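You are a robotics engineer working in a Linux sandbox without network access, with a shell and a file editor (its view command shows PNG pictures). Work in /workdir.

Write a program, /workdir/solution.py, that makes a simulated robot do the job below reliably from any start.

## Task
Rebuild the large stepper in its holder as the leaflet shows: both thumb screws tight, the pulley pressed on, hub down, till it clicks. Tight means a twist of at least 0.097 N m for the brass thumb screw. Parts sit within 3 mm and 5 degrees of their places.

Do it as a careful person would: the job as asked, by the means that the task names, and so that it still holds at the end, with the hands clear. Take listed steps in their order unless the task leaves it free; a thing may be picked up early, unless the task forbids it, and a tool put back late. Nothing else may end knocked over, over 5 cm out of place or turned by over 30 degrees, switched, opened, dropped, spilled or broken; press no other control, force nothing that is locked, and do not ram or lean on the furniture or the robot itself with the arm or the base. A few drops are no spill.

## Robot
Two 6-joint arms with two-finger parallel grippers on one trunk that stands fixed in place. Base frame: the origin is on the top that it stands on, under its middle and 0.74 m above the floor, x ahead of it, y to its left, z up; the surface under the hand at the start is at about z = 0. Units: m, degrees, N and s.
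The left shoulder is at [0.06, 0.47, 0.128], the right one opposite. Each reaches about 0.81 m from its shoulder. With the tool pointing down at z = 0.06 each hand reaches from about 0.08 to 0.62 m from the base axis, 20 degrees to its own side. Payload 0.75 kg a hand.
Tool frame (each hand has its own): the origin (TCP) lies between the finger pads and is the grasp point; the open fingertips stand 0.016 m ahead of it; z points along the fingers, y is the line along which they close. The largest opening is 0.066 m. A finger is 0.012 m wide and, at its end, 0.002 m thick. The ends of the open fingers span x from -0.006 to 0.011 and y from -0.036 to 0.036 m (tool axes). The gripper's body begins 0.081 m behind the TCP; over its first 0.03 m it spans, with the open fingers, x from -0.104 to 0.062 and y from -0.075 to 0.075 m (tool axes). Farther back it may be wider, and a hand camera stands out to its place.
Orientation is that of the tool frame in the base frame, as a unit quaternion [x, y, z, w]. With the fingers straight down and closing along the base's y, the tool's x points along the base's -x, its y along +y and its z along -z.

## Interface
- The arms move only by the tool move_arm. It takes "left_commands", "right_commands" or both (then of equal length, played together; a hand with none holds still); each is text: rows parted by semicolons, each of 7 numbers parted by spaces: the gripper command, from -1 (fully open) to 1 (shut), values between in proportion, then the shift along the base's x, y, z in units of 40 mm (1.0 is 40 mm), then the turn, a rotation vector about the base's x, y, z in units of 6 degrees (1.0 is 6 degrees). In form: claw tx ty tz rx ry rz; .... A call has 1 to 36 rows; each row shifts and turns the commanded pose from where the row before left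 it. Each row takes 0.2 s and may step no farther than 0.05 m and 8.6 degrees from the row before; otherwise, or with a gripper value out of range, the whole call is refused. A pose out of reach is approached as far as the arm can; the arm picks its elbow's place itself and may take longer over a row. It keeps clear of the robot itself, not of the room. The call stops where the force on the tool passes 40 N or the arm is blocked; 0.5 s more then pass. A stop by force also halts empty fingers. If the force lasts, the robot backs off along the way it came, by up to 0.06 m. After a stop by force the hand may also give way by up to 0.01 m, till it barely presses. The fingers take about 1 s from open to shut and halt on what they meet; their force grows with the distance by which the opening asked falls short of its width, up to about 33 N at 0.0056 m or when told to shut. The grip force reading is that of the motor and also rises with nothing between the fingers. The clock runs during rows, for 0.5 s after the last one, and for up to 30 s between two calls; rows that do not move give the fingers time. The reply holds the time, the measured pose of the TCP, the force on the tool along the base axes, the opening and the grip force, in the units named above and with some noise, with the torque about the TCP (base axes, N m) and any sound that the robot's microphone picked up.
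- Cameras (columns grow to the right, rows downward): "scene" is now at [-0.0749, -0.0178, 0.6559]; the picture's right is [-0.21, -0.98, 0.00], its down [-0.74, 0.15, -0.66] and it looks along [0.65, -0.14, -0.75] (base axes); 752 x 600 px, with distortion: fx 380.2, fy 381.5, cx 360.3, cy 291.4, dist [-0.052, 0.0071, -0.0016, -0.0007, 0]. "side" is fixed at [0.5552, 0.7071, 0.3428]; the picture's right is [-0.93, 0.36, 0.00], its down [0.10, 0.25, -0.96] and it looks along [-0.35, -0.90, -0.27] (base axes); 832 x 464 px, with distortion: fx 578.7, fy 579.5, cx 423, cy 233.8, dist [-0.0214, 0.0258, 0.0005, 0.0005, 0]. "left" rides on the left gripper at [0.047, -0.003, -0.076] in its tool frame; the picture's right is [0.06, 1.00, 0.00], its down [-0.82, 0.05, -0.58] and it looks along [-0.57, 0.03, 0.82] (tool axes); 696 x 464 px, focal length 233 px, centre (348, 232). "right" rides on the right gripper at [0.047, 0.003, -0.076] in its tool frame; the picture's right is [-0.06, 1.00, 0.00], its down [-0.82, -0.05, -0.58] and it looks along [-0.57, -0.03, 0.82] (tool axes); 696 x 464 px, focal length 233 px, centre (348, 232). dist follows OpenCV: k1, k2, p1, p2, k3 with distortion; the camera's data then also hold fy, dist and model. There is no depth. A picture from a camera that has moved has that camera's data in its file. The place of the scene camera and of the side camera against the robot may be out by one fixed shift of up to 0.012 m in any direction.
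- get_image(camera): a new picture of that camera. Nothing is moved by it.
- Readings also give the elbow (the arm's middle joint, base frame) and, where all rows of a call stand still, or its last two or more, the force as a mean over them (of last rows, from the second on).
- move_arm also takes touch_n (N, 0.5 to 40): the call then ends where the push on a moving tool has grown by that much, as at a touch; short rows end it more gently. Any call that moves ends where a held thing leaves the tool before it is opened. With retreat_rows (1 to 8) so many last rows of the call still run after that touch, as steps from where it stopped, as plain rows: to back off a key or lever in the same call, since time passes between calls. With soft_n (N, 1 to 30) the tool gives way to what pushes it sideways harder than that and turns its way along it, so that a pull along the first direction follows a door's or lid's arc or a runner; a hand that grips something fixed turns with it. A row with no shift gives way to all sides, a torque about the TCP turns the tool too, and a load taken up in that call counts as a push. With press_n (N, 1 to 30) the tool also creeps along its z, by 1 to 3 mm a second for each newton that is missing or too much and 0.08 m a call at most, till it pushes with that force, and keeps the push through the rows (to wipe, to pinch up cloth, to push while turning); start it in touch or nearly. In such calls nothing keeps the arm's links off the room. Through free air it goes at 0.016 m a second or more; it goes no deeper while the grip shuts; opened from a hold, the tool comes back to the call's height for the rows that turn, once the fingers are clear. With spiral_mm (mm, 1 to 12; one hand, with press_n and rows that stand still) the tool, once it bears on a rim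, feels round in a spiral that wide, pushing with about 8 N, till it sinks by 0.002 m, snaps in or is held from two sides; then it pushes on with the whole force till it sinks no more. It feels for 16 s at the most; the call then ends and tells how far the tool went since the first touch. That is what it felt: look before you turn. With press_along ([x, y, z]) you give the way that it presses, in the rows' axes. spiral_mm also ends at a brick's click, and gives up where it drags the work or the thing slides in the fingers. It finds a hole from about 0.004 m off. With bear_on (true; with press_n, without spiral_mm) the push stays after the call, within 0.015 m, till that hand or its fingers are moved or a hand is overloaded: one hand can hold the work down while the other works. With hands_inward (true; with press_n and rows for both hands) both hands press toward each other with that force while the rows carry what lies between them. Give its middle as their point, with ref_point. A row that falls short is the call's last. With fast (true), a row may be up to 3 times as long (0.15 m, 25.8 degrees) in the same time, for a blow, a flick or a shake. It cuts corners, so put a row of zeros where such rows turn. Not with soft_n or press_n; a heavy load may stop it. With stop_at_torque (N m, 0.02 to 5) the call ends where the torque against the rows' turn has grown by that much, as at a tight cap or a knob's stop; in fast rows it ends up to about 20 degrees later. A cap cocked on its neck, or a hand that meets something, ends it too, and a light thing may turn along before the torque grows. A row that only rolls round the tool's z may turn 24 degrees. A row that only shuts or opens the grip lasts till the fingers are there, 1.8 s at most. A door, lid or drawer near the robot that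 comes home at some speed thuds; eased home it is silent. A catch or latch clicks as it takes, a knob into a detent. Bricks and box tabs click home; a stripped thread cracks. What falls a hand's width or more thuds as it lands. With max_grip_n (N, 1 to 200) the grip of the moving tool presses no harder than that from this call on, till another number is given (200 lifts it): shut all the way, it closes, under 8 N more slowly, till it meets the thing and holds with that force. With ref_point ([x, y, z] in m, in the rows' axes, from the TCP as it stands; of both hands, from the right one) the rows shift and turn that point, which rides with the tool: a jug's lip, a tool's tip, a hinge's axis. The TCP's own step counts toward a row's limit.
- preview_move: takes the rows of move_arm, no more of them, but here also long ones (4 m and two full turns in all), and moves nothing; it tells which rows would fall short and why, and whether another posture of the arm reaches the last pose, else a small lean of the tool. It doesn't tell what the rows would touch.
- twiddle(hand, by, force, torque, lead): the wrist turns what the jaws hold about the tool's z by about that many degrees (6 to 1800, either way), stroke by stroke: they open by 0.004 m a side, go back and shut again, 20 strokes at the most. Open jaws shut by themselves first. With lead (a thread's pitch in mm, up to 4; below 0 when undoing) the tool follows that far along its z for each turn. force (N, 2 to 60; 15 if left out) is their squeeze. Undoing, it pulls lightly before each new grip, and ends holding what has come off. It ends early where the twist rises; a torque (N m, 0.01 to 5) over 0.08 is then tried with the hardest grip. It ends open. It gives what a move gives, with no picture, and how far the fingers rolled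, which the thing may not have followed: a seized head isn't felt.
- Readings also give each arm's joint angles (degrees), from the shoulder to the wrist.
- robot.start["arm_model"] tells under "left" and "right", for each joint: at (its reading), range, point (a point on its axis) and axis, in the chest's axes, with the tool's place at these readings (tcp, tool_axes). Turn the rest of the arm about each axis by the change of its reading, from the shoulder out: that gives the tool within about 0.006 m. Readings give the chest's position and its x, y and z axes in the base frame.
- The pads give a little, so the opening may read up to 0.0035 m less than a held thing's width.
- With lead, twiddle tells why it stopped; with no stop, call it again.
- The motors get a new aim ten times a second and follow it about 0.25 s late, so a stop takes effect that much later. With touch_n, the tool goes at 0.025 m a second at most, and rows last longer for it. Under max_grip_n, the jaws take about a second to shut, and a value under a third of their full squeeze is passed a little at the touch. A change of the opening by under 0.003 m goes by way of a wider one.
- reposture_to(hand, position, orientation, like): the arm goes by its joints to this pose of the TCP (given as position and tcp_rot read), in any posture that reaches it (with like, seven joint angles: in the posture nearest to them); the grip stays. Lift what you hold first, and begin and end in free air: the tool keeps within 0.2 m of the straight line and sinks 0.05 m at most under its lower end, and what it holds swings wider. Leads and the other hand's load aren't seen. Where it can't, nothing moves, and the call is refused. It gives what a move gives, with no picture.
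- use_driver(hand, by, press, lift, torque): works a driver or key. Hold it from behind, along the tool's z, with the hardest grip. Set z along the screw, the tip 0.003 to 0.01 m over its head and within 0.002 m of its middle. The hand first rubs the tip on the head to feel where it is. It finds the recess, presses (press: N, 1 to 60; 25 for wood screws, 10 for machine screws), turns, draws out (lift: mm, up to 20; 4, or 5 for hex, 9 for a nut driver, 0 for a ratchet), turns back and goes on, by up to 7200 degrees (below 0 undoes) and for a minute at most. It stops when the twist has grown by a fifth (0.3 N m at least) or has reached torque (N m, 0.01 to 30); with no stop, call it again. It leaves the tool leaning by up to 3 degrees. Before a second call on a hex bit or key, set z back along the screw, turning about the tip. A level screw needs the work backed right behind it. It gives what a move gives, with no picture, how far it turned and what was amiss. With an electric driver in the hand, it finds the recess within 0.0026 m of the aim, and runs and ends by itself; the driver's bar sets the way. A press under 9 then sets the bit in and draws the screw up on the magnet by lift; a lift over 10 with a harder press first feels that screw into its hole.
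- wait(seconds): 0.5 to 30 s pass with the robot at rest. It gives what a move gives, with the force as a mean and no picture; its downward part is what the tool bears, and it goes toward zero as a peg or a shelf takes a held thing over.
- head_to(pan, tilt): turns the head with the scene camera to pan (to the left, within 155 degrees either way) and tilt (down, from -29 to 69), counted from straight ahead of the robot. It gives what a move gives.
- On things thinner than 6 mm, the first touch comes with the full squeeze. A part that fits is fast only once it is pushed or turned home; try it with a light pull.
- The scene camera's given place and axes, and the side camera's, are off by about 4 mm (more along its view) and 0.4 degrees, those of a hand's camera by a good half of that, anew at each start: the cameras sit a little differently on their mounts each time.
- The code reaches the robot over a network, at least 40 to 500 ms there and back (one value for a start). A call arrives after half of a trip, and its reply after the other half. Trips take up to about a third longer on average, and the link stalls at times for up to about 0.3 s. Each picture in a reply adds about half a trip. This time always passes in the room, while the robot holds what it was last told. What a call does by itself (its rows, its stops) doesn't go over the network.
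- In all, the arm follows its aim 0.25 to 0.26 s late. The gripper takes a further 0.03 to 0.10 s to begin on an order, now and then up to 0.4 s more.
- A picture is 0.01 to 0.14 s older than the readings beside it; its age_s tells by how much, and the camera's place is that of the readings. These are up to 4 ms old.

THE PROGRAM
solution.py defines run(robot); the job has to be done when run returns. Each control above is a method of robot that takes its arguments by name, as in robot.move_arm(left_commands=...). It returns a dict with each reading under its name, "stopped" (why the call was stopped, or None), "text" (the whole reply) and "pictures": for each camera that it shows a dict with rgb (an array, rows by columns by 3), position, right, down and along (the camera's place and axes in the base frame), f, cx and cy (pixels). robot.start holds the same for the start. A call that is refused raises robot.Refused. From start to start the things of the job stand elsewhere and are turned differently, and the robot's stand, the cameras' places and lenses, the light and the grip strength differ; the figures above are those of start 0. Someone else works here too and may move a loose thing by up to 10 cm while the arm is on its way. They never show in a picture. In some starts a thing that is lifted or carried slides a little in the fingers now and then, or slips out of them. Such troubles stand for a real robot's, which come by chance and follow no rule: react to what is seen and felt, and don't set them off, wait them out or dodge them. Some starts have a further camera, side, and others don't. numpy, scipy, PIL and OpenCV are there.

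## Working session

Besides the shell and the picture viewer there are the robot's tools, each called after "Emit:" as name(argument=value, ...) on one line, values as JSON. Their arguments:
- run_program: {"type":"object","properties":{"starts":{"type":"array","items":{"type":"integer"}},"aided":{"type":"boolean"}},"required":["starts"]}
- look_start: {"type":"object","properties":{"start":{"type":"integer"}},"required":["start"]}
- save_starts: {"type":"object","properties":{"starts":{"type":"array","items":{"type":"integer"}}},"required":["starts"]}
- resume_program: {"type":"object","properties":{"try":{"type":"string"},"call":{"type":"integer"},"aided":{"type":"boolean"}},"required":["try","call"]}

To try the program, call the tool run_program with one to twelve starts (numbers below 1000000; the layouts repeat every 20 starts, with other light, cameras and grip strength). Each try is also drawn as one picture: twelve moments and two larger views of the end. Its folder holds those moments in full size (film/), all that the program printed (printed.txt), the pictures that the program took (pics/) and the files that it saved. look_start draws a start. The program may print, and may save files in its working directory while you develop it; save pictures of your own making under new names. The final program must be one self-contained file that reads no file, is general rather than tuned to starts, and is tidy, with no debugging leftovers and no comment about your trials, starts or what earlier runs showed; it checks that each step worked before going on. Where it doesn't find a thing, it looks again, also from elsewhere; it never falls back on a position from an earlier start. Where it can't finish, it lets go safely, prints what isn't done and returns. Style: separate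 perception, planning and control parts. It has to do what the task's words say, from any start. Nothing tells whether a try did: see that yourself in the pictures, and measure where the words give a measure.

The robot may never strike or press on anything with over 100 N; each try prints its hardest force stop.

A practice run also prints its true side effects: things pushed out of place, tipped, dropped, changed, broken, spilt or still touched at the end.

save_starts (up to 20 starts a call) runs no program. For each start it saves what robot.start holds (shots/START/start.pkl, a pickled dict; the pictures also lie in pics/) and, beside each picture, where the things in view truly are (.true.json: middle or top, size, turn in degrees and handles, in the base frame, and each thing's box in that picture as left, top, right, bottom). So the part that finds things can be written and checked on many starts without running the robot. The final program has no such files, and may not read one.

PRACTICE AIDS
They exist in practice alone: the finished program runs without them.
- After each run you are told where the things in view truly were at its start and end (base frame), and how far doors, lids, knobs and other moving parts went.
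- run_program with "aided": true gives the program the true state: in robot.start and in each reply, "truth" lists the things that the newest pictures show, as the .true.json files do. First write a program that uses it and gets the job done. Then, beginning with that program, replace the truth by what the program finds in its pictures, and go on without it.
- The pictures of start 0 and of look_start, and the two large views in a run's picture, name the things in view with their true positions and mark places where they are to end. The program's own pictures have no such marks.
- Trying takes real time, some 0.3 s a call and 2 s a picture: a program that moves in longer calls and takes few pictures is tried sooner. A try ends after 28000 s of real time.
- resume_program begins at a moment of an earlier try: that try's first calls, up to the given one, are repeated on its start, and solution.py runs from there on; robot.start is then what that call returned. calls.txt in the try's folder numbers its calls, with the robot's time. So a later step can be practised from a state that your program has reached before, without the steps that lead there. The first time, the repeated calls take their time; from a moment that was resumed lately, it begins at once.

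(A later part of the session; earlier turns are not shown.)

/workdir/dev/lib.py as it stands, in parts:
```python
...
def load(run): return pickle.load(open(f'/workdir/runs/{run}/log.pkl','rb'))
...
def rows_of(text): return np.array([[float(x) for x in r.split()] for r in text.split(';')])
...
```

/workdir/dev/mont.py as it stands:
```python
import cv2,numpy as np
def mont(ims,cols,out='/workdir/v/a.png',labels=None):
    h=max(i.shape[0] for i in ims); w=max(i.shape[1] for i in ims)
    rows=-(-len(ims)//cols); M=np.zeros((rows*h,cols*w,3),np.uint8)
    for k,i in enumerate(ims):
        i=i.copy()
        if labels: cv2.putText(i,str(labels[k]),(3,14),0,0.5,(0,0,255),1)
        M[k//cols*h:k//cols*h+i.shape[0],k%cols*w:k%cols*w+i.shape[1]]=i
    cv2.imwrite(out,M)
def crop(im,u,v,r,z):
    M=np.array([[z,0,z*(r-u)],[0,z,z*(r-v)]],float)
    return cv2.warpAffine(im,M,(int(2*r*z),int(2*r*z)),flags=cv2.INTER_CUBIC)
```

```bash
cd /workdir; grep -E "^\[(24[2-9]|25[0-9]|26[0-4]) " runs/018_start306/trace.txt | grep -E "move|miss|==|TEXT" | cut -c1-150; cd dev; python - <<'E'
from lib import *
L,D=load('018_start306')
for n in range(256,273):
    e=L[n]
    if 'right_commands' in e['kw']:
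        r=rows_of(e['kw']['right_commands']); print(n,len(r),(r[:,1:4].sum(0)*40).round(1),(r[:,4:].sum(0)*6).round(1),e['right_joint angles'],e['right_position'],[l[:200] for l in e['text'].split('\n') if 'allow' in l or 'reach' in l])
E
```

```text
[242  485]  move r pos [429.9 -14.8 136. ] lag [ -1.03  -0.54  -1.56   1.51  -0.15 -33.84] F [ -9.1 -12.8  -3.7] open 24.6
[242  485]   miss r step 1 free 1 rad -1.8 tan 5.6 z -1.1 turn 32.67
[243  488]  move r pos [390.5 -52.5 143.4] lag [ -1.37  -2.32   0.34   1.02  -0.89 -34.14] F [ 8.4 12.6  2.5] open 24.6
[243  488]   miss r step 2 free 1 rad -0.3 tan 7.9 z 0.6 turn 32.89
[245  491]  move r pos [391.4 -54.1 127.6] lag [ -1.31  -2.21  -0.09   1.01  -0.71 -34.17] F [ 4.8  6.7 -0.5] open 24.6
[245  491]   miss r step 1 free 1 rad -0.9 tan 7.4 z 0.0 turn 32.92
[247  494]  move r pos [391.4 -53.5 128.1] lag [ -1.36  -0.87  -0.56   1.01  -0.81 -34.11] F [-5.3 -7.2 -1.4] open 24.6
[247  494]   miss r step 1 free 1 rad -0.2 tan 7.8 z 0.7 turn 32.79
[249  498]  move r pos [391.6 -52.8 128.6] lag [ -1.47  -0.93  -0.43   1.25  -0.78 -34.49] F [-4.6 -5.3 -0.1] open 24.6
[249  498]   miss r step 1 free 1 rad 0.5 tan 8.1 z 0.9 turn 33.06
[251  501]  move r pos [391.3 -53.3 112.9] lag [ -1.43  -1.18   0.74   1.16  -1.32 -34.35] F [0.4 1.5 2.3] open 24.6
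[251  501]   miss r step 1 free 1 rad -0.1 tan 8.1 z 0.6 turn 32.89
[253  504]  move r pos [391.1 -53.7 112.9] lag [ -1.39  -2.19   0.02   1.08  -0.66 -34.24] F [ 8.1 11.3  1.8] open 24.6
[253  504]   miss r step 1 free 1 rad -0.5 tan 7.9 z 0.6 turn 32.81
[255  507]  move r pos [392.4 -52.7 113.6] lag [ -1.4   -0.9   -0.48   1.24  -0.52 -34.42] F [-0.4  0.8  1.4] open 24.6
[255  507]   miss r step 1 free 1 rad 1.3 tan 7.4 z 0.9 turn 32.95
[258  512] TEXT ['right hand out of reach, approached as far as the arm can: row 14 (row 14: joint 6 at its end (1 is at the shoulder); short by 0.002
[260  514] TEXT ['right hand out of reach, approached as far as the arm can: row 1 (row 1: joint 6 at its end (1 is at the shoulder); short by 0.005 m
[260  514]  move r pos [397.  -56.5 113.1] lag [ 0.19 -2.11 -5.23 -0.06  4.34  0.04] F [-0.1 -0.1  0.8] open 25.0
[260  514]   miss r step 0 free 1 rad 0.8 tan -0.1 z -22.2 turn 0.30
[262  518]  move r pos [396.6 -54.1 102.6] lag [ 0.17 -1.18 -4.65 -1.14  4.56 -0.28] F [-6.4 -7.4  6.5] open 25.0
[262  518]   miss r step 1 free 1 rad 3.1 tan 3.8 z -23.5 turn 1.17
[264  521]  move r pos [394.2 -57.3 104.1] lag [ 0.22 -1.68 -5.97 -1.11  4.76  0.3 ] F [-6.7 -9.6 -3. ] open 25.0
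[264  521]   miss r step 1 free 1 rad -1.1 tan 3.2 z -21.6 turn 1.05
257 1 [0. 0. 0.] [0. 0. 0.] [52.3, 38.5, 0.0, 54.2, -2.4, 88.4, -128.1] [0.3904, -0.0568, 0.1116] ["right joints allow a turn about the tool's z of: [300.0, -40.0]"]
258 15 [0. 0. 0.] [  10.7    1.5 -319.8] [51.6, 37.4, 0.0, 56.3, -2.3, 86.6, 174.9] [0.3943, -0.0611, 0.1111] ['right hand out of reach, approached as far as the arm can: row 14 (row 14: joint 6 at its end (1 is at the shoulder); short by 0.002 m and 16.0 degrees)', "right joints allow a turn about the tool's z of: [0.0, -350.0]"]
259 1 [0. 0. 0.] [0. 0. 0.] [51.6, 37.5, 0.0, 56.1, -2.3, 86.0, 174.9] [0.3957, -0.059, 0.1111] ["right joints allow a turn about the tool's z of: [0.0, -350.0]"]
260 6 [-3.3  1.8 35.4] [  1.9  -1.9 -16.6] [51.6, 37.5, 0.0, 56.1, -2.3, 85.8, 175.0] [0.3962, -0.0585, 0.1109] ['right hand out of reach, approached as far as the arm can: row 1 (row 1: joint 6 at its end (1 is at the shoulder); short by 0.005 m and 8.0 degrees)', "right joints allow a turn about the tool's z of: [0.0, -350.0]"]
261 15 [0. 0. 0.] [-23.4  -8.  334.1] [51.4, 37.0, 0.0, 56.7, -1.2, 85.6, -159.3] [0.394, -0.0589, 0.1124] ["right joints allow a turn about the tool's z of: [330.0, -10.0]"]
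262 3 [  1.2  -1.2 -22.3] [-1.7  1.7 -0.2] [51.4, 38.7, 0.0, 56.1, -1.0, 85.3, -159.7] [0.3953, -0.056, 0.1003] ["right joints allow a turn about the tool's z of: [330.0, -10.0]"]
264 6 [-0.4 -0.1 13.5] [ 1.3 -0.6 -1.6] [51.2, 37.9, 0.0, 57.2, -0.8, 85.3, -158.7] [0.3931, -0.0593, 0.1022] ["right joints allow a turn about the tool's z of: [330.0, -10.0]"]
266 6 [  0.3   0.1 -13. ] [-1.1  1.2  0.4] [51.1, 39.0, 0.0, 55.6, -0.5, 86.2, -158.6] [0.3947, -0.0578, 0.1003] ["right joints allow a turn about the tool's z of: [330.0, -10.0]"]
268 3 [ 0.5  0.  -0.4] [ 1.2 -0.7  0.2] [51.1, 38.1, 0.0, 57.2, -0.4, 84.5, -158.8] [0.3946, -0.0577, 0.1002] ["right joints allow a turn about the tool's z of: [330.0, -10.0]"]
270 3 [ -0.1  -0.2 -13.2] [-1.3  1.  -0. ] [51.1, 38.1, 0.0, 57.2, -0.4, 84.6, -158.8] [0.3947, -0.0576, 0.1001] ["right joints allow a turn about the tool's z of: [330.0, -10.0]"]
272 3 [ 0.  -0.2  0.5] [-0.1  0.  -0. ] [51.1, 38.2, 0.0, 57.1, -0.4, 84.7, -158.8] [0.3947, -0.0576, 0.1001] ["right joints allow a turn about the tool's z of: [330.0, -10.0]"]
```

```bash
cd /workdir; grep -c "out of reach" runs/01[67]_*/trace.txt | grep -v ":0"; grep -h "out of reach" runs/01[67]_*/trace.txt | cut -c1-220 | head -5; for s in 310 319; do grep -E "ROLL (20|320|[0-9]{3}) .*grip ([2-9][0-9]|[7-9])|FIRM|== tighten|TROUB" runs/017_start$s/trace.txt | awk '{ if ($0~/ROLL/) {for(i=1;i<=NF;i++){if($i=="ROLL")a=$(i+1); if($i=="twist")t=$(i+1); if($i=="open")o=$(i+1)}; printf "%s%.2f(%s) ", a==20?"":"L", t,o} else if ($0~/FIRM/) print "|"; else print substr($0,1,40)}'; done; grep -E "^\[(28[0-7]) " runs/017_start310/trace.txt | grep -E "move|ROLL|TEXT" | cut -c1-170
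```

```text
[199  384] == tighten ['thumb screw']
L0.08(14.0) L0.10(13.8) L0.11(14.0) L0.08(14.0) L0.08(14.0) L0.10(13.8) L0.12(14.0) 0.25(13.5) 0.12(13.5) 0.27(13.5) 0.14(12.4) [287  550] TROUBLE the left arm was stop
[291  558] == tighten ['thumb screw']
0.16(13.5) 0.18(13.5) 0.26(13.5) |
0.13(13.5) 0.20(13.8) 0.23(13.5) |
0.14(13.5) 0.16(13.8) 0.26(13.5) 0.14(13.2) 0.20(13.8) 0.25(13.5) |
[346  642] == tighten ['thumb screw']
L0.11(13.8) L0.05(14.0) L0.07(13.8) L0.09(14.0) L0.10(13.8) L0.10(14.0) L0.13(14.0) 0.18(13.5) 0.20(13.5) 0.18(13.5) 0.18(13.8) |
0.19(13.5) 0.12(13.5) 0.16(13.8) 0.19(13.2) 0.06(13.2) 0.16(13.8) |
0.13(13.8) 0.20(13.5) 0.15(13.5) 0.19(13.8) 0.21(13.5) |
0.13(13.5) 0.24(13.8) 0.22(13.5) |
0.16(13.5) 0.14(13.5) 0.17(13.5) |
[514  924] TROUBLE no hand can take the 
[517  933] TROUBLE no hand can take the 
[518  933] TROUBLE no hand can take the 
[519  933] TROUBLE no hand can take the 
[ 93  142] TROUBLE the stator doesn't go
[258  428] == tighten ['thumb screw']
L0.08(14.0) L0.05(14.0) L0.11(14.0) L0.05(14.0) L0.09(14.0) L0.11(14.0) L0.11(14.0) 0.25(13.5) 0.18(13.5) |
0.22(13.2) 0.14(13.5) 0.19(13.5) 0.24(13.5) |
0.11(13.2) 0.16(13.5) 0.17(13.5) |
0.16(13.5) 0.19(13.5) 0.21(13.5) |
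0.17(13.5) 0.21(13.5) |
[393  640] == tighten ['thumb screw']
L0.12(14.0) L0.12(14.0) L0.13(14.0) L0.09(14.0) L0.09(14.0) L-0.00(14.0) L0.10(14.0) 0.19(13.5) 0.22(13.5) 0.18(13.5) |
0.26(13.2) 0.13(13.5) 0.15(13.5) 0.25(13.5) 0.12(13.2) 0.17(13.5) |
0.23(13.5) 0.08(13.5) 0.23(13.5) 0.26(13.5) |
[517  838] TROUBLE no hand can take the 
[520  846] TROUBLE no hand can take the 
[521  846] TROUBLE no hand can take the 
[522  846] TROUBLE no hand can take the 
[281  541] ROLL 20 twist 0.270 lag [-0.86 -0.27 -0.13 -0.34  0.55  0.49] pos [299.4  56.2 107.5] open 13.5 grip 24.0 F [ 3.1 -2.3  2.6]
[284  545] ROLL 20 twist 0.143 lag [-1.13 -0.23  0.02 -0.52  0.7   0.15] pos [302.3  56.8 108.7] open 12.4 grip 24.4 F [2.1 3.6 1.4]
```

```bash
cd /workdir && wc -l src/*.py && cat build.py
```

```text
   108 src/a_geometry.py
   270 src/b_shapes.py
    48 src/c_kinematics.py
   205 src/d_edges.py
   188 src/e_belief.py
   137 src/f_eyes.py
   260 src/f_survey.py
   281 src/g_planning.py
   177 src/h_control.py
   550 src/j_job.py
  2224 total
import sys,glob,base64,zlib
mode=sys.argv[1] if len(sys.argv)>1 else 'dev'
parts=[open(f).read() for f in sorted(glob.glob('/workdir/src/*.py'))]
if mode!='final': parts=[p.replace('        best = int(np.argmax(merits))\n','        best = int(np.argmax(merits)); self.merits = merits\n') for p in parts]; parts.append(open('/workdir/dev/hooks.py').read())
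for f in sys.argv[2:]: parts.append('\nRESUME=%r\n'%base64.b64encode(zlib.compress(open(f,'rb').read())).decode() if f.endswith('.pkl') else open(f).read())
open('/workdir/solution.py','w').write(''.join(parts)); compile(''.join(parts),'s','exec'); print('built',mode,sum(p.count('\n') for p in parts),'lines')
```

```bash
cd /workdir && cat src/a_geometry.py src/b_shapes.py src/c_kinematics.py
```

```text
import functools
import itertools
from collections import Counter
from dataclasses import dataclass, field

import cv2
import numpy as np
from scipy.spatial import ConvexHull, cKDTree
from scipy.spatial.transform import Rotation

# =============================================================================
# Geometry. A pose is a 4x4 matrix; a twist is (shift in m, turn in rad).
# =============================================================================
MM = 1e-3
DEG = np.pi / 180
X, Y, Z = np.eye(3)


def pose(at=(0, 0, 0), axes=None):
    T = np.eye(4)
    T[:3, 3] = at
    if axes is not None:
        T[:3, :3] = axes
    return T


def turn(vector):
    """The pose that turns about the origin by a rotation vector."""
    return pose(axes=cv2.Rodrigues(np.asarray(vector, float))[0])


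def inverse(T):
    return pose(-T[:3, :3].T @ T[:3, 3], T[:3, :3].T)


def carry(T, points):
    return np.asarray(points) @ T[:3, :3].T + T[:3, 3]


def rotation_vector(R):
    return Rotation.from_matrix(R[:3, :3]).as_rotvec()


def from_twist(twist):
    return pose(twist[:3]) @ turn(twist[3:])


def to_twist(T):
    return np.r_[T[:3, 3], rotation_vector(T)]


def cross_matrix(v):
    return np.array([[0, -v[2], v[1]], [v[2], 0, -v[0]], [-v[1], v[0], 0]])


def adjoint(T):
    """Maps a twist given in the frame T to the same twist in T's parent frame."""
    R = T[:3, :3]
    return np.block([[R, cross_matrix(T[:3, 3]) @ R], [np.zeros((3, 3)), R]])


def spread(shift_mm, turn_deg):
    """Covariance of a twist, from standard deviations (one number or three each)."""
    return np.diag(np.r_[np.ones(3) * shift_mm * MM, np.ones(3) * turn_deg * DEG] ** 2)


def unit(v):
    return np.asarray(v) / max(np.linalg.norm(v), 1e-12)


def angle_between(a, b):
    return np.arccos(np.clip(unit(a) @ unit(b), -1, 1))


def swing(a, b):
    """The shortest turn that takes direction a to direction b."""
    return turn(unit(np.cross(a, b)) * angle_between(a, b))


def yaw_of(T):
    return np.arctan2(T[1, 0] - T[0, 1], T[0, 0] + T[1, 1])


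def tilt_of(T):
    return angle_between(T[:3, 2], Z)


def is_upright(T):
    return tilt_of(T) < 35 * DEG


def wrap(angle, period=2 * np.pi):
    return (angle + period / 2) % period - period / 2


def standing(x, y, z, yaw=0.0):
    return pose((x, y, z)) @ turn(Z * yaw)


def blend(A, B, share):
    """The pose that share of the straight way from A to B."""
    spin = turn(rotation_vector(B @ inverse(A)) * share)
    return pose(A[:3, 3] + share * (B[:3, 3] - A[:3, 3]), (spin @ A)[:3, :3])


def turned_about(T, point, vector):
    """The move, in the frame T, that turns it about a point by a rotation vector (both in T's parent frame)."""
    return inverse(T) @ pose(point) @ turn(vector) @ pose(-np.asarray(point)) @ T


# =============================================================================
# Shapes of the things. Sizes are written in mm; z is a part's axis, from its foot.
# =============================================================================
def circle(radius, centre=(0, 0), count=40):
    """An outline: points, counter-clockwise, and their outward normals."""
    a = (np.arange(count) + 0.5) * 2 * np.pi / count
    normals = np.c_[np.cos(a), np.sin(a)]
    return normals * radius + centre, normals


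def rectangle(width, depth, corner=0.0, centre=(0, 0), count=14):
    points, normals = [], []
    half = np.array([width, depth]) / 2 - corner
    for side in range(4):
        normal = np.round([np.cos(side * np.pi / 2), np.sin(side * np.pi / 2)])
        along = np.array([-normal[1], normal[0]])
        for s in (np.arange(count) + 0.5) * 2 / count - 1:
            points.append((normal + along * s) * half + normal * corner)
            normals.append(normal)
        for a in np.array([15, 45, 75] if corner else []) * DEG:
            outward = normal * np.cos(a) + along * np.sin(a)
            points.append((normal + along) * half + outward * corner)
            normals.append(outward)
    return np.array(points) + centre, np.array(normals)


@dataclass
class Edges:
    """Points on the edges that a camera should see, in a shape's frame."""
    points: np.ndarray
    tangents: np.ndarray
    outward: np.ndarray     # for the rim of a dark hole the way out of it, else zero
    weights: np.ndarray
    curve: np.ndarray       # which edge each point belongs to

    def __getitem__(self, keep):
        return Edges(*(values[keep] for values in vars(self).values()))


class Shape:
    """A rigid thing made of convex bodies, with the edges that show in pictures."""

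    def __init__(self):
        self.curves, self.walls, self.blocks, self.skin = [], [], [], []

    def line(self, start, end, count=12, weight=1.0):
        start, end = np.array(start) * MM, np.array(end) * MM
        points = start + np.outer((np.arange(count) + 0.5) / count, end - start)
        self.curves.append((points, np.tile(unit(end - start), (count, 1)), 0 * points, np.full(count, weight)))

    def rim(self, outline, z, weight=1.0, dark=False):
        points, normals = outline
        zero = np.zeros(len(points))
        self.curves.append((np.c_[points, zero + z] * MM, np.c_[-normals[:, 1], normals[:, 0], zero],
                            np.c_[normals, zero] * dark, zero + weight))

    def solid(self, corners, faces=None):
        """A convex body that hides what is behind it."""
        corners = np.array(corners) * MM
        faces = ConvexHull(corners).equations[:, :3] if faces is None else faces
        faces = np.unique(np.round(faces, 3), axis=0)
        self.blocks.append(np.c_[faces, (corners @ faces.T).max(axis=0)])
        self.skin.append(corners)

    def block(self, outline, low, high):
        points, normals = outline
        self.solid(np.vstack([np.c_[points, np.full(len(points), z)] for z in (low, high)]),
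                   np.vstack([np.c_[normals, np.zeros(len(normals))], Z, -Z]))

    def prism(self, outline, low, high, top=1.0, foot=1.0, wall=1.0):
        """A block with its upper rim, lower rim and sides as edges of the given weights."""
        self.block(outline, low, high)
        for z, weight in ((high, top), (low, foot)):
            if weight:
                self.rim(outline, z, weight)
        if wall:
            count = int(np.clip((high - low) / 2, 3, 16))
            heights = low + (high - low) * (np.arange(count) + 0.5) / count
            self.walls.append((outline[0] * MM, outline[1], heights * MM, wall))

    def edges(self, eye):
        """All edges as seen from the point eye, the outlines of round sides included."""
        curves = list(self.curves)
        for points, normals, heights, weight in self.walls:
            facing = ((eye[:2] - points) * normals).sum(axis=1)
            following = np.roll(facing, -1)
            for side in (facing > 0) & (following <= 0), (facing <= 0) & (following > 0):
                i = int(np.argmax(side))
                share = facing[i] / (facing[i] - following[i]) if side[i] else 0.0
                foot = points[i] + share * (points[(i + 1) % len(points)] - points[i])
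                line = np.c_[np.tile(foot, (len(heights), 1)), heights]
                curves.append((line, np.tile(Z, (len(heights), 1)), 0 * line, np.full(len(heights), weight * side[i])))
        numbers = np.repeat(np.arange(len(curves)), [len(c[0]) for c in curves])
        return Edges(*(np.concatenate(column) for column in zip(*curves)), numbers)

    def hides(self, points, eye, margin):
        """Which points lie behind the shape, grown by margin, as seen from eye."""
        hidden = np.zeros(len(points), bool)
        for planes in self.blocks:
            near = planes[:, :3] @ eye - planes[:, 3] - margin
            far = points @ planes[:, :3].T - planes[:, 3] - margin
            crossing = near / np.where(np.abs(near - far) < 1e-12, 1e-12, near - far)
            enter = np.where(near > 0, np.where(far < 0, crossing, 2.0), 0.0).max(axis=1)
            leave = np.where((near <= 0) & (far > 0), crossing, 1.0).min(axis=1)
            hidden |= enter < leave
        return hidden


MOTOR_WIDTH = 56.4
SCREW_HOLES = ((21.65, 21.65), (-21.65, -21.65))
ROTOR_LENGTH = 56.5     # over both bearings
FINGERTIP = 16.7    # ahead of the TCP
FULL_OPENING = 66 * MM
BOARD_HEIGHT = 9 * MM


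def holder_shape():
    shape = Shape()
    plate, top, outer, inner, chamfer, gap = 12, 16.6, 36.1, 29.3, 30.3, 11.1
    shape.prism(rectangle(130, 110, 4.6, count=22), 0, plate - 0.2, foot=0.5, wall=0)
    wall, middle, stub = outer - inner, (outer + inner) / 2, (outer + gap) / 2
    for width, depth, centre in ((wall, 2 * outer, (middle, 0)), (wall, 2 * outer, (-middle, 0)),
                                 (2 * outer, wall, (0, middle)), (outer - gap, wall, (stub, -middle)),
                                 (outer - gap, wall, (-stub, -middle))):
        shape.block(rectangle(width, depth, centre=centre, count=2), plate, top)
    for half, z, weight in ((outer, top, 1), (outer, plate, 1), (inner, plate, 1), (chamfer, top, 0.5)):
        corners = [(gap, -half), (half, -half), (half, half), (-half, half), (-half, -half), (-gap, -half)]
        for a, b, count in zip(corners, corners[1:], (6, 18, 18, 18, 6)):
            shape.line((*a, z), (*b, z), count, weight)
    for x, z in itertools.product((gap, -gap), (plate, top)):
        shape.line((x, -inner, z), (x, -outer, z), 2, 0.5)
    return shape


def housing_shape(low, high):
    """The square body that both caps and the stator have, with its two screw holes."""
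    shape = Shape()
    shape.prism(rectangle(MOTOR_WIDTH, MOTOR_WIDTH, 5), low, high, foot=0.6)
    for hole in SCREW_HOLES:
        shape.rim(circle(2.85, hole, 16), high, 2, dark=True)
    return shape


def rear_cap_shape():
    shape = housing_shape(0, 16)
    for radius, z, weight in ((24.7, 17.6, 0.5), (21, 18.6, 0.5), (13.3, 16, 1)):
        shape.rim(circle(radius), z, weight)
    shape.prism(rectangle(18.2, 7, centre=(0, -MOTOR_WIDTH / 2 - 3.5), count=5), 3.6, 9.5, top=2, foot=0.5, wall=0)
    return shape


def stator_shape():
    shape = housing_shape(0.3, 40)
    shape.rim(circle(25), 40)
    return shape


def front_cap_shape():
    shape = housing_shape(2.5, 18.4)
    shape.prism(circle(19), 18.4, 20.15, top=0.7, foot=0, wall=0)
    shape.rim(circle(5.65, count=20), 20.15, dark=True)
    return shape


def rotor_shape():
    shape = Shape()
    for radius, low, high in ((12.8, 0, 8), (16, 13.9, 44.3), (12.8, 48.7, 56.5), (5.15, 56.5, 67.7), (3.15, 67.7, 85)):
        shape.prism(circle(radius, count=32 if radius > 6 else 12), low, high)
    return shape


def pulley_shape():
    shape = Shape()
    shape.prism(circle(11), 0, 9)
    shape.prism(circle(9.6), 9, 18, top=0, foot=0, wall=0.3)
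    shape.prism(circle(11), 18, 19, foot=0, wall=0)
    shape.rim(circle(3.4, count=20), 19, dark=True)
    return shape


def screw_shape(in_sleeve=False):
    shape = Shape()
    if in_sleeve:
        shape.prism(circle(6.9, count=16), 0, 34, foot=0.5)
    shape.prism(circle(2.48, count=12), 34 * in_sleeve, 62, top=0, foot=2 * (not in_sleeve))
    shape.prism(circle(5.05, count=16), 62, 67, top=0)
    shape.prism(circle(7.43, count=24), 67, 79, top=0)
    shape.rim(circle(7.25, count=24), 79)
    return shape


def sleeve_shape():
    shape = Shape()
    shape.prism(circle(6.9, count=16), 0, 34)
    return shape


def finger_section(opening, side, back):
    """The corners (mm, tool frame) of a finger's cross-section, that far back from its tip."""
    across = opening / MM / 2 + np.array([0.101 * back - 0.12, 0.473 * back + 1.38])
    return np.array([(x, side * y, FINGERTIP - back) for x in (-1.77 - 0.362 * back, 8.15 + 0.19 * back) for y in across])


def fingers_shape(opening):
    shape = Shape()
    for side in (1, -1):
        far_inner, far_outer, near_inner, near_outer = np.moveaxis(
            [finger_section(opening, side, back) for back in (0, 3, 30, 55, 75)], 1, 0)
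        shape.line(far_inner[0], near_inner[0] - X, 8, 2)
        shape.line(far_inner[1], far_inner[3], 30)
        shape.line(near_outer[1], near_outer[2], 24)
        shape.solid(np.vstack([finger_section(opening, side, back) for back in (0, 62)]))
        root = finger_section(opening, side, 75)
        shape.solid([(x, y, z) for x in (-30, 33) for y in root[:2, 1] for z in (-47, -80)])
    return shape


@dataclass(frozen=True, eq=False)
class Kind:
    """What is known of a sort of part beforehand. Lengths in mm."""
    name: str
    shape: Shape
    height: float
    symmetry: int           # how many times it looks the same in one turn; 0 for a round part
    waist: float            # the height of its bulk's middle
    girth: float            # and its width there
    seat: float = 0.0       # how high its foot lies in the finished motor, over the holder's foot
    gates: tuple = ()       # the heights over its seat at which it has to enter something
    play: float = 0.0       # how far off the middle of its seat it may sit
    width: float = 0.0      # across which the fingers take it from above
    grip: tuple = ()        # the lowest and highest point of the side that they take then
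    mass: float = 0.0       # kg, roughly

    def middle(self, T):
        return carry(T, Z * self.waist * MM)

    def rest(self, tipped=0.0):
        """Its pose on a level floor with its middle over the origin, when tipped about its y by a multiple of 90 degrees."""
        height = abs(np.sin(tipped)) * self.girth / 2 + np.cos(tipped) * (self.waist - self.height * (np.cos(tipped) < 0))
        if self is SCREW:
            tipped *= 0.953     # its point lies on the floor too
        return pose(Z * height * MM) @ turn(Y * tipped) @ pose(-Z * self.waist * MM)

    def on_table(self, point, yaw, tipped=0.0):
        """A resting pose with its middle over a point, between the table's height and a board's."""
        return standing(*point[:2], (self is not HOLDER) * BOARD_HEIGHT / 2, yaw) @ self.rest(tipped)

    def resting_doubt(self, T, across_mm, yaw_deg):
        """How far it may be from T, when it rests about so somewhere on the table."""
        lean = 0.05 if self is HOLDER else 7 if self.symmetry or tilt_of(T) > 45 * DEG else 2
        level = adjoint(pose(Z * self.waist * MM, T[:3, :3].T))
        return level @ spread((across_mm, across_mm, 0.05 if self is HOLDER else 4.5), (lean, lean, yaw_deg)) @ level.T


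HOLDER = Kind("holder", holder_shape(), 17, 1, 15, 72)
REAR_CAP = Kind("rear end cap", rear_cap_shape(), 18.5, 1, 9, MOTOR_WIDTH,
                seat=12, gates=(4.8,), play=0.7, width=MOTOR_WIDTH, grip=(7.5, 16), mass=0.09)
STATOR = Kind("stator", stator_shape(), 40, 2, 20, MOTOR_WIDTH,
              seat=28, gates=(2.5,), play=0.2, width=MOTOR_WIDTH, grip=(24, 40), mass=0.48)
ROTOR = Kind("rotor", rotor_shape(), 85, 0, 29, 32,
             seat=21, gates=(47, 30.6, 7), play=0.2, width=10.2, grip=(59.5, 67.5), mass=0.18)
FRONT_CAP = Kind("front end cap", front_cap_shape(), 20, 2, 10, MOTOR_WIDTH,
                 seat=65.5, gates=(40.5, 12, 2.5), play=0.2, width=MOTOR_WIDTH, grip=(8, 18), mass=0.09)
SCREW = Kind("thumb screw", screw_shape(), 79, 0, 73, 14.8,
             seat=22, gates=(62, 46, 6), play=0.3, width=14.8, grip=(69, 79), mass=0.03)
PULLEY = Kind("pulley", pulley_shape(), 19, 0, 9.5, 22,
              seat=87.5, gates=(18.5,), play=0.1, width=22, grip=(4, 19), mass=0.02)
SLEEVED_SCREW, SLEEVE = screw_shape(in_sleeve=True), sleeve_shape()


# =============================================================================
# Kinematics. Joints: base, shoulder, elbow, forearm roll, wrist pitch, wrist roll.
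# =============================================================================
class Linkage:
    """One arm's links, taken from the robot's own model. Both arms count their turns alike."""

    def __init__(self, model, chest):
        points = np.array(model["point"])
        self.shoulder = points[1] + chest
        upper, fore = points[3] - points[1], points[5] - points[3]
        self.upper, self.fore = np.linalg.norm(upper), np.linalg.norm(fore)
        self.hand = np.linalg.norm(np.array(model["tcp"]) - points[5])
        outward = unit(fore * [1, 1, 0])
        self.crank = np.arctan2(upper @ outward, upper[2]) - model["at"][1] * DEG
        self.limits = np.array(model["range"])[[0, 1, 3, 4, 5, 6]] * DEG

    def frames(self, q):
        """The tool's pose, each joint's axis and a point on each."""
        base = turn(Z * q[0])[:3, :3]
        lean = q[1] + self.crank
        elbow = self.shoulder + base @ np.array([np.sin(lean), 0, np.cos(lean)]) * self.upper
        fore = base @ (turn(Y * (q[1] + q[2])) @ turn(Z * q[3]))[:3, :3]
        wrist = elbow + fore[:, 2] * self.fore
        tool = fore @ (turn(Y * q[4]) @ turn(Z * q[5]))[:3, :3]
        axes = np.array([Z, base[:, 1], base[:, 1], fore[:, 2], fore[:, 1], tool[:, 2]])
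        points = np.array([self.shoulder, self.shoulder, elbow, wrist, wrist, wrist])
        return pose(wrist + tool[:, 2] * self.hand, tool), axes, points

    def forward(self, q):
        return self.frames(q)[0]

    def jacobian(self, q):
        """The tool's twist, in its own frame, for a turn of each joint."""
        T, axes, points = self.frames(q)
        return np.hstack([np.cross(axes, T[:3, 3] - points) @ T[:3, :3], axes @ T[:3, :3]]).T

    def solve(self, T):
        """Joint angles for a pose with the elbow up and the wrist bent down. Out of reach: the arm stretched."""
        x, y, z = T[:3, 3] - T[:3, 2] * self.hand - self.shoulder
        heading, out = np.arctan2(y, x), np.hypot(x, y)
        cosine = (out ** 2 + z ** 2 - self.upper ** 2 - self.fore ** 2) / (2 * self.upper * self.fore)
        bend = np.arccos(np.clip(cosine, -1, 1))
        lean = np.arctan2(out, z) - np.arctan2(self.fore * np.sin(bend), self.upper + self.fore * np.cos(bend))
        W = (turn(Z * heading) @ turn(Y * (lean + bend)))[:3, :3].T @ T[:3, :3]
        return np.array([heading, lean - self.crank, bend + self.crank, np.arctan2(W[1, 2], W[0, 2]),
                         np.arccos(np.clip(W[2, 2], -1, 1)), np.arctan2(W[2, 1], -W[2, 0])])
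```

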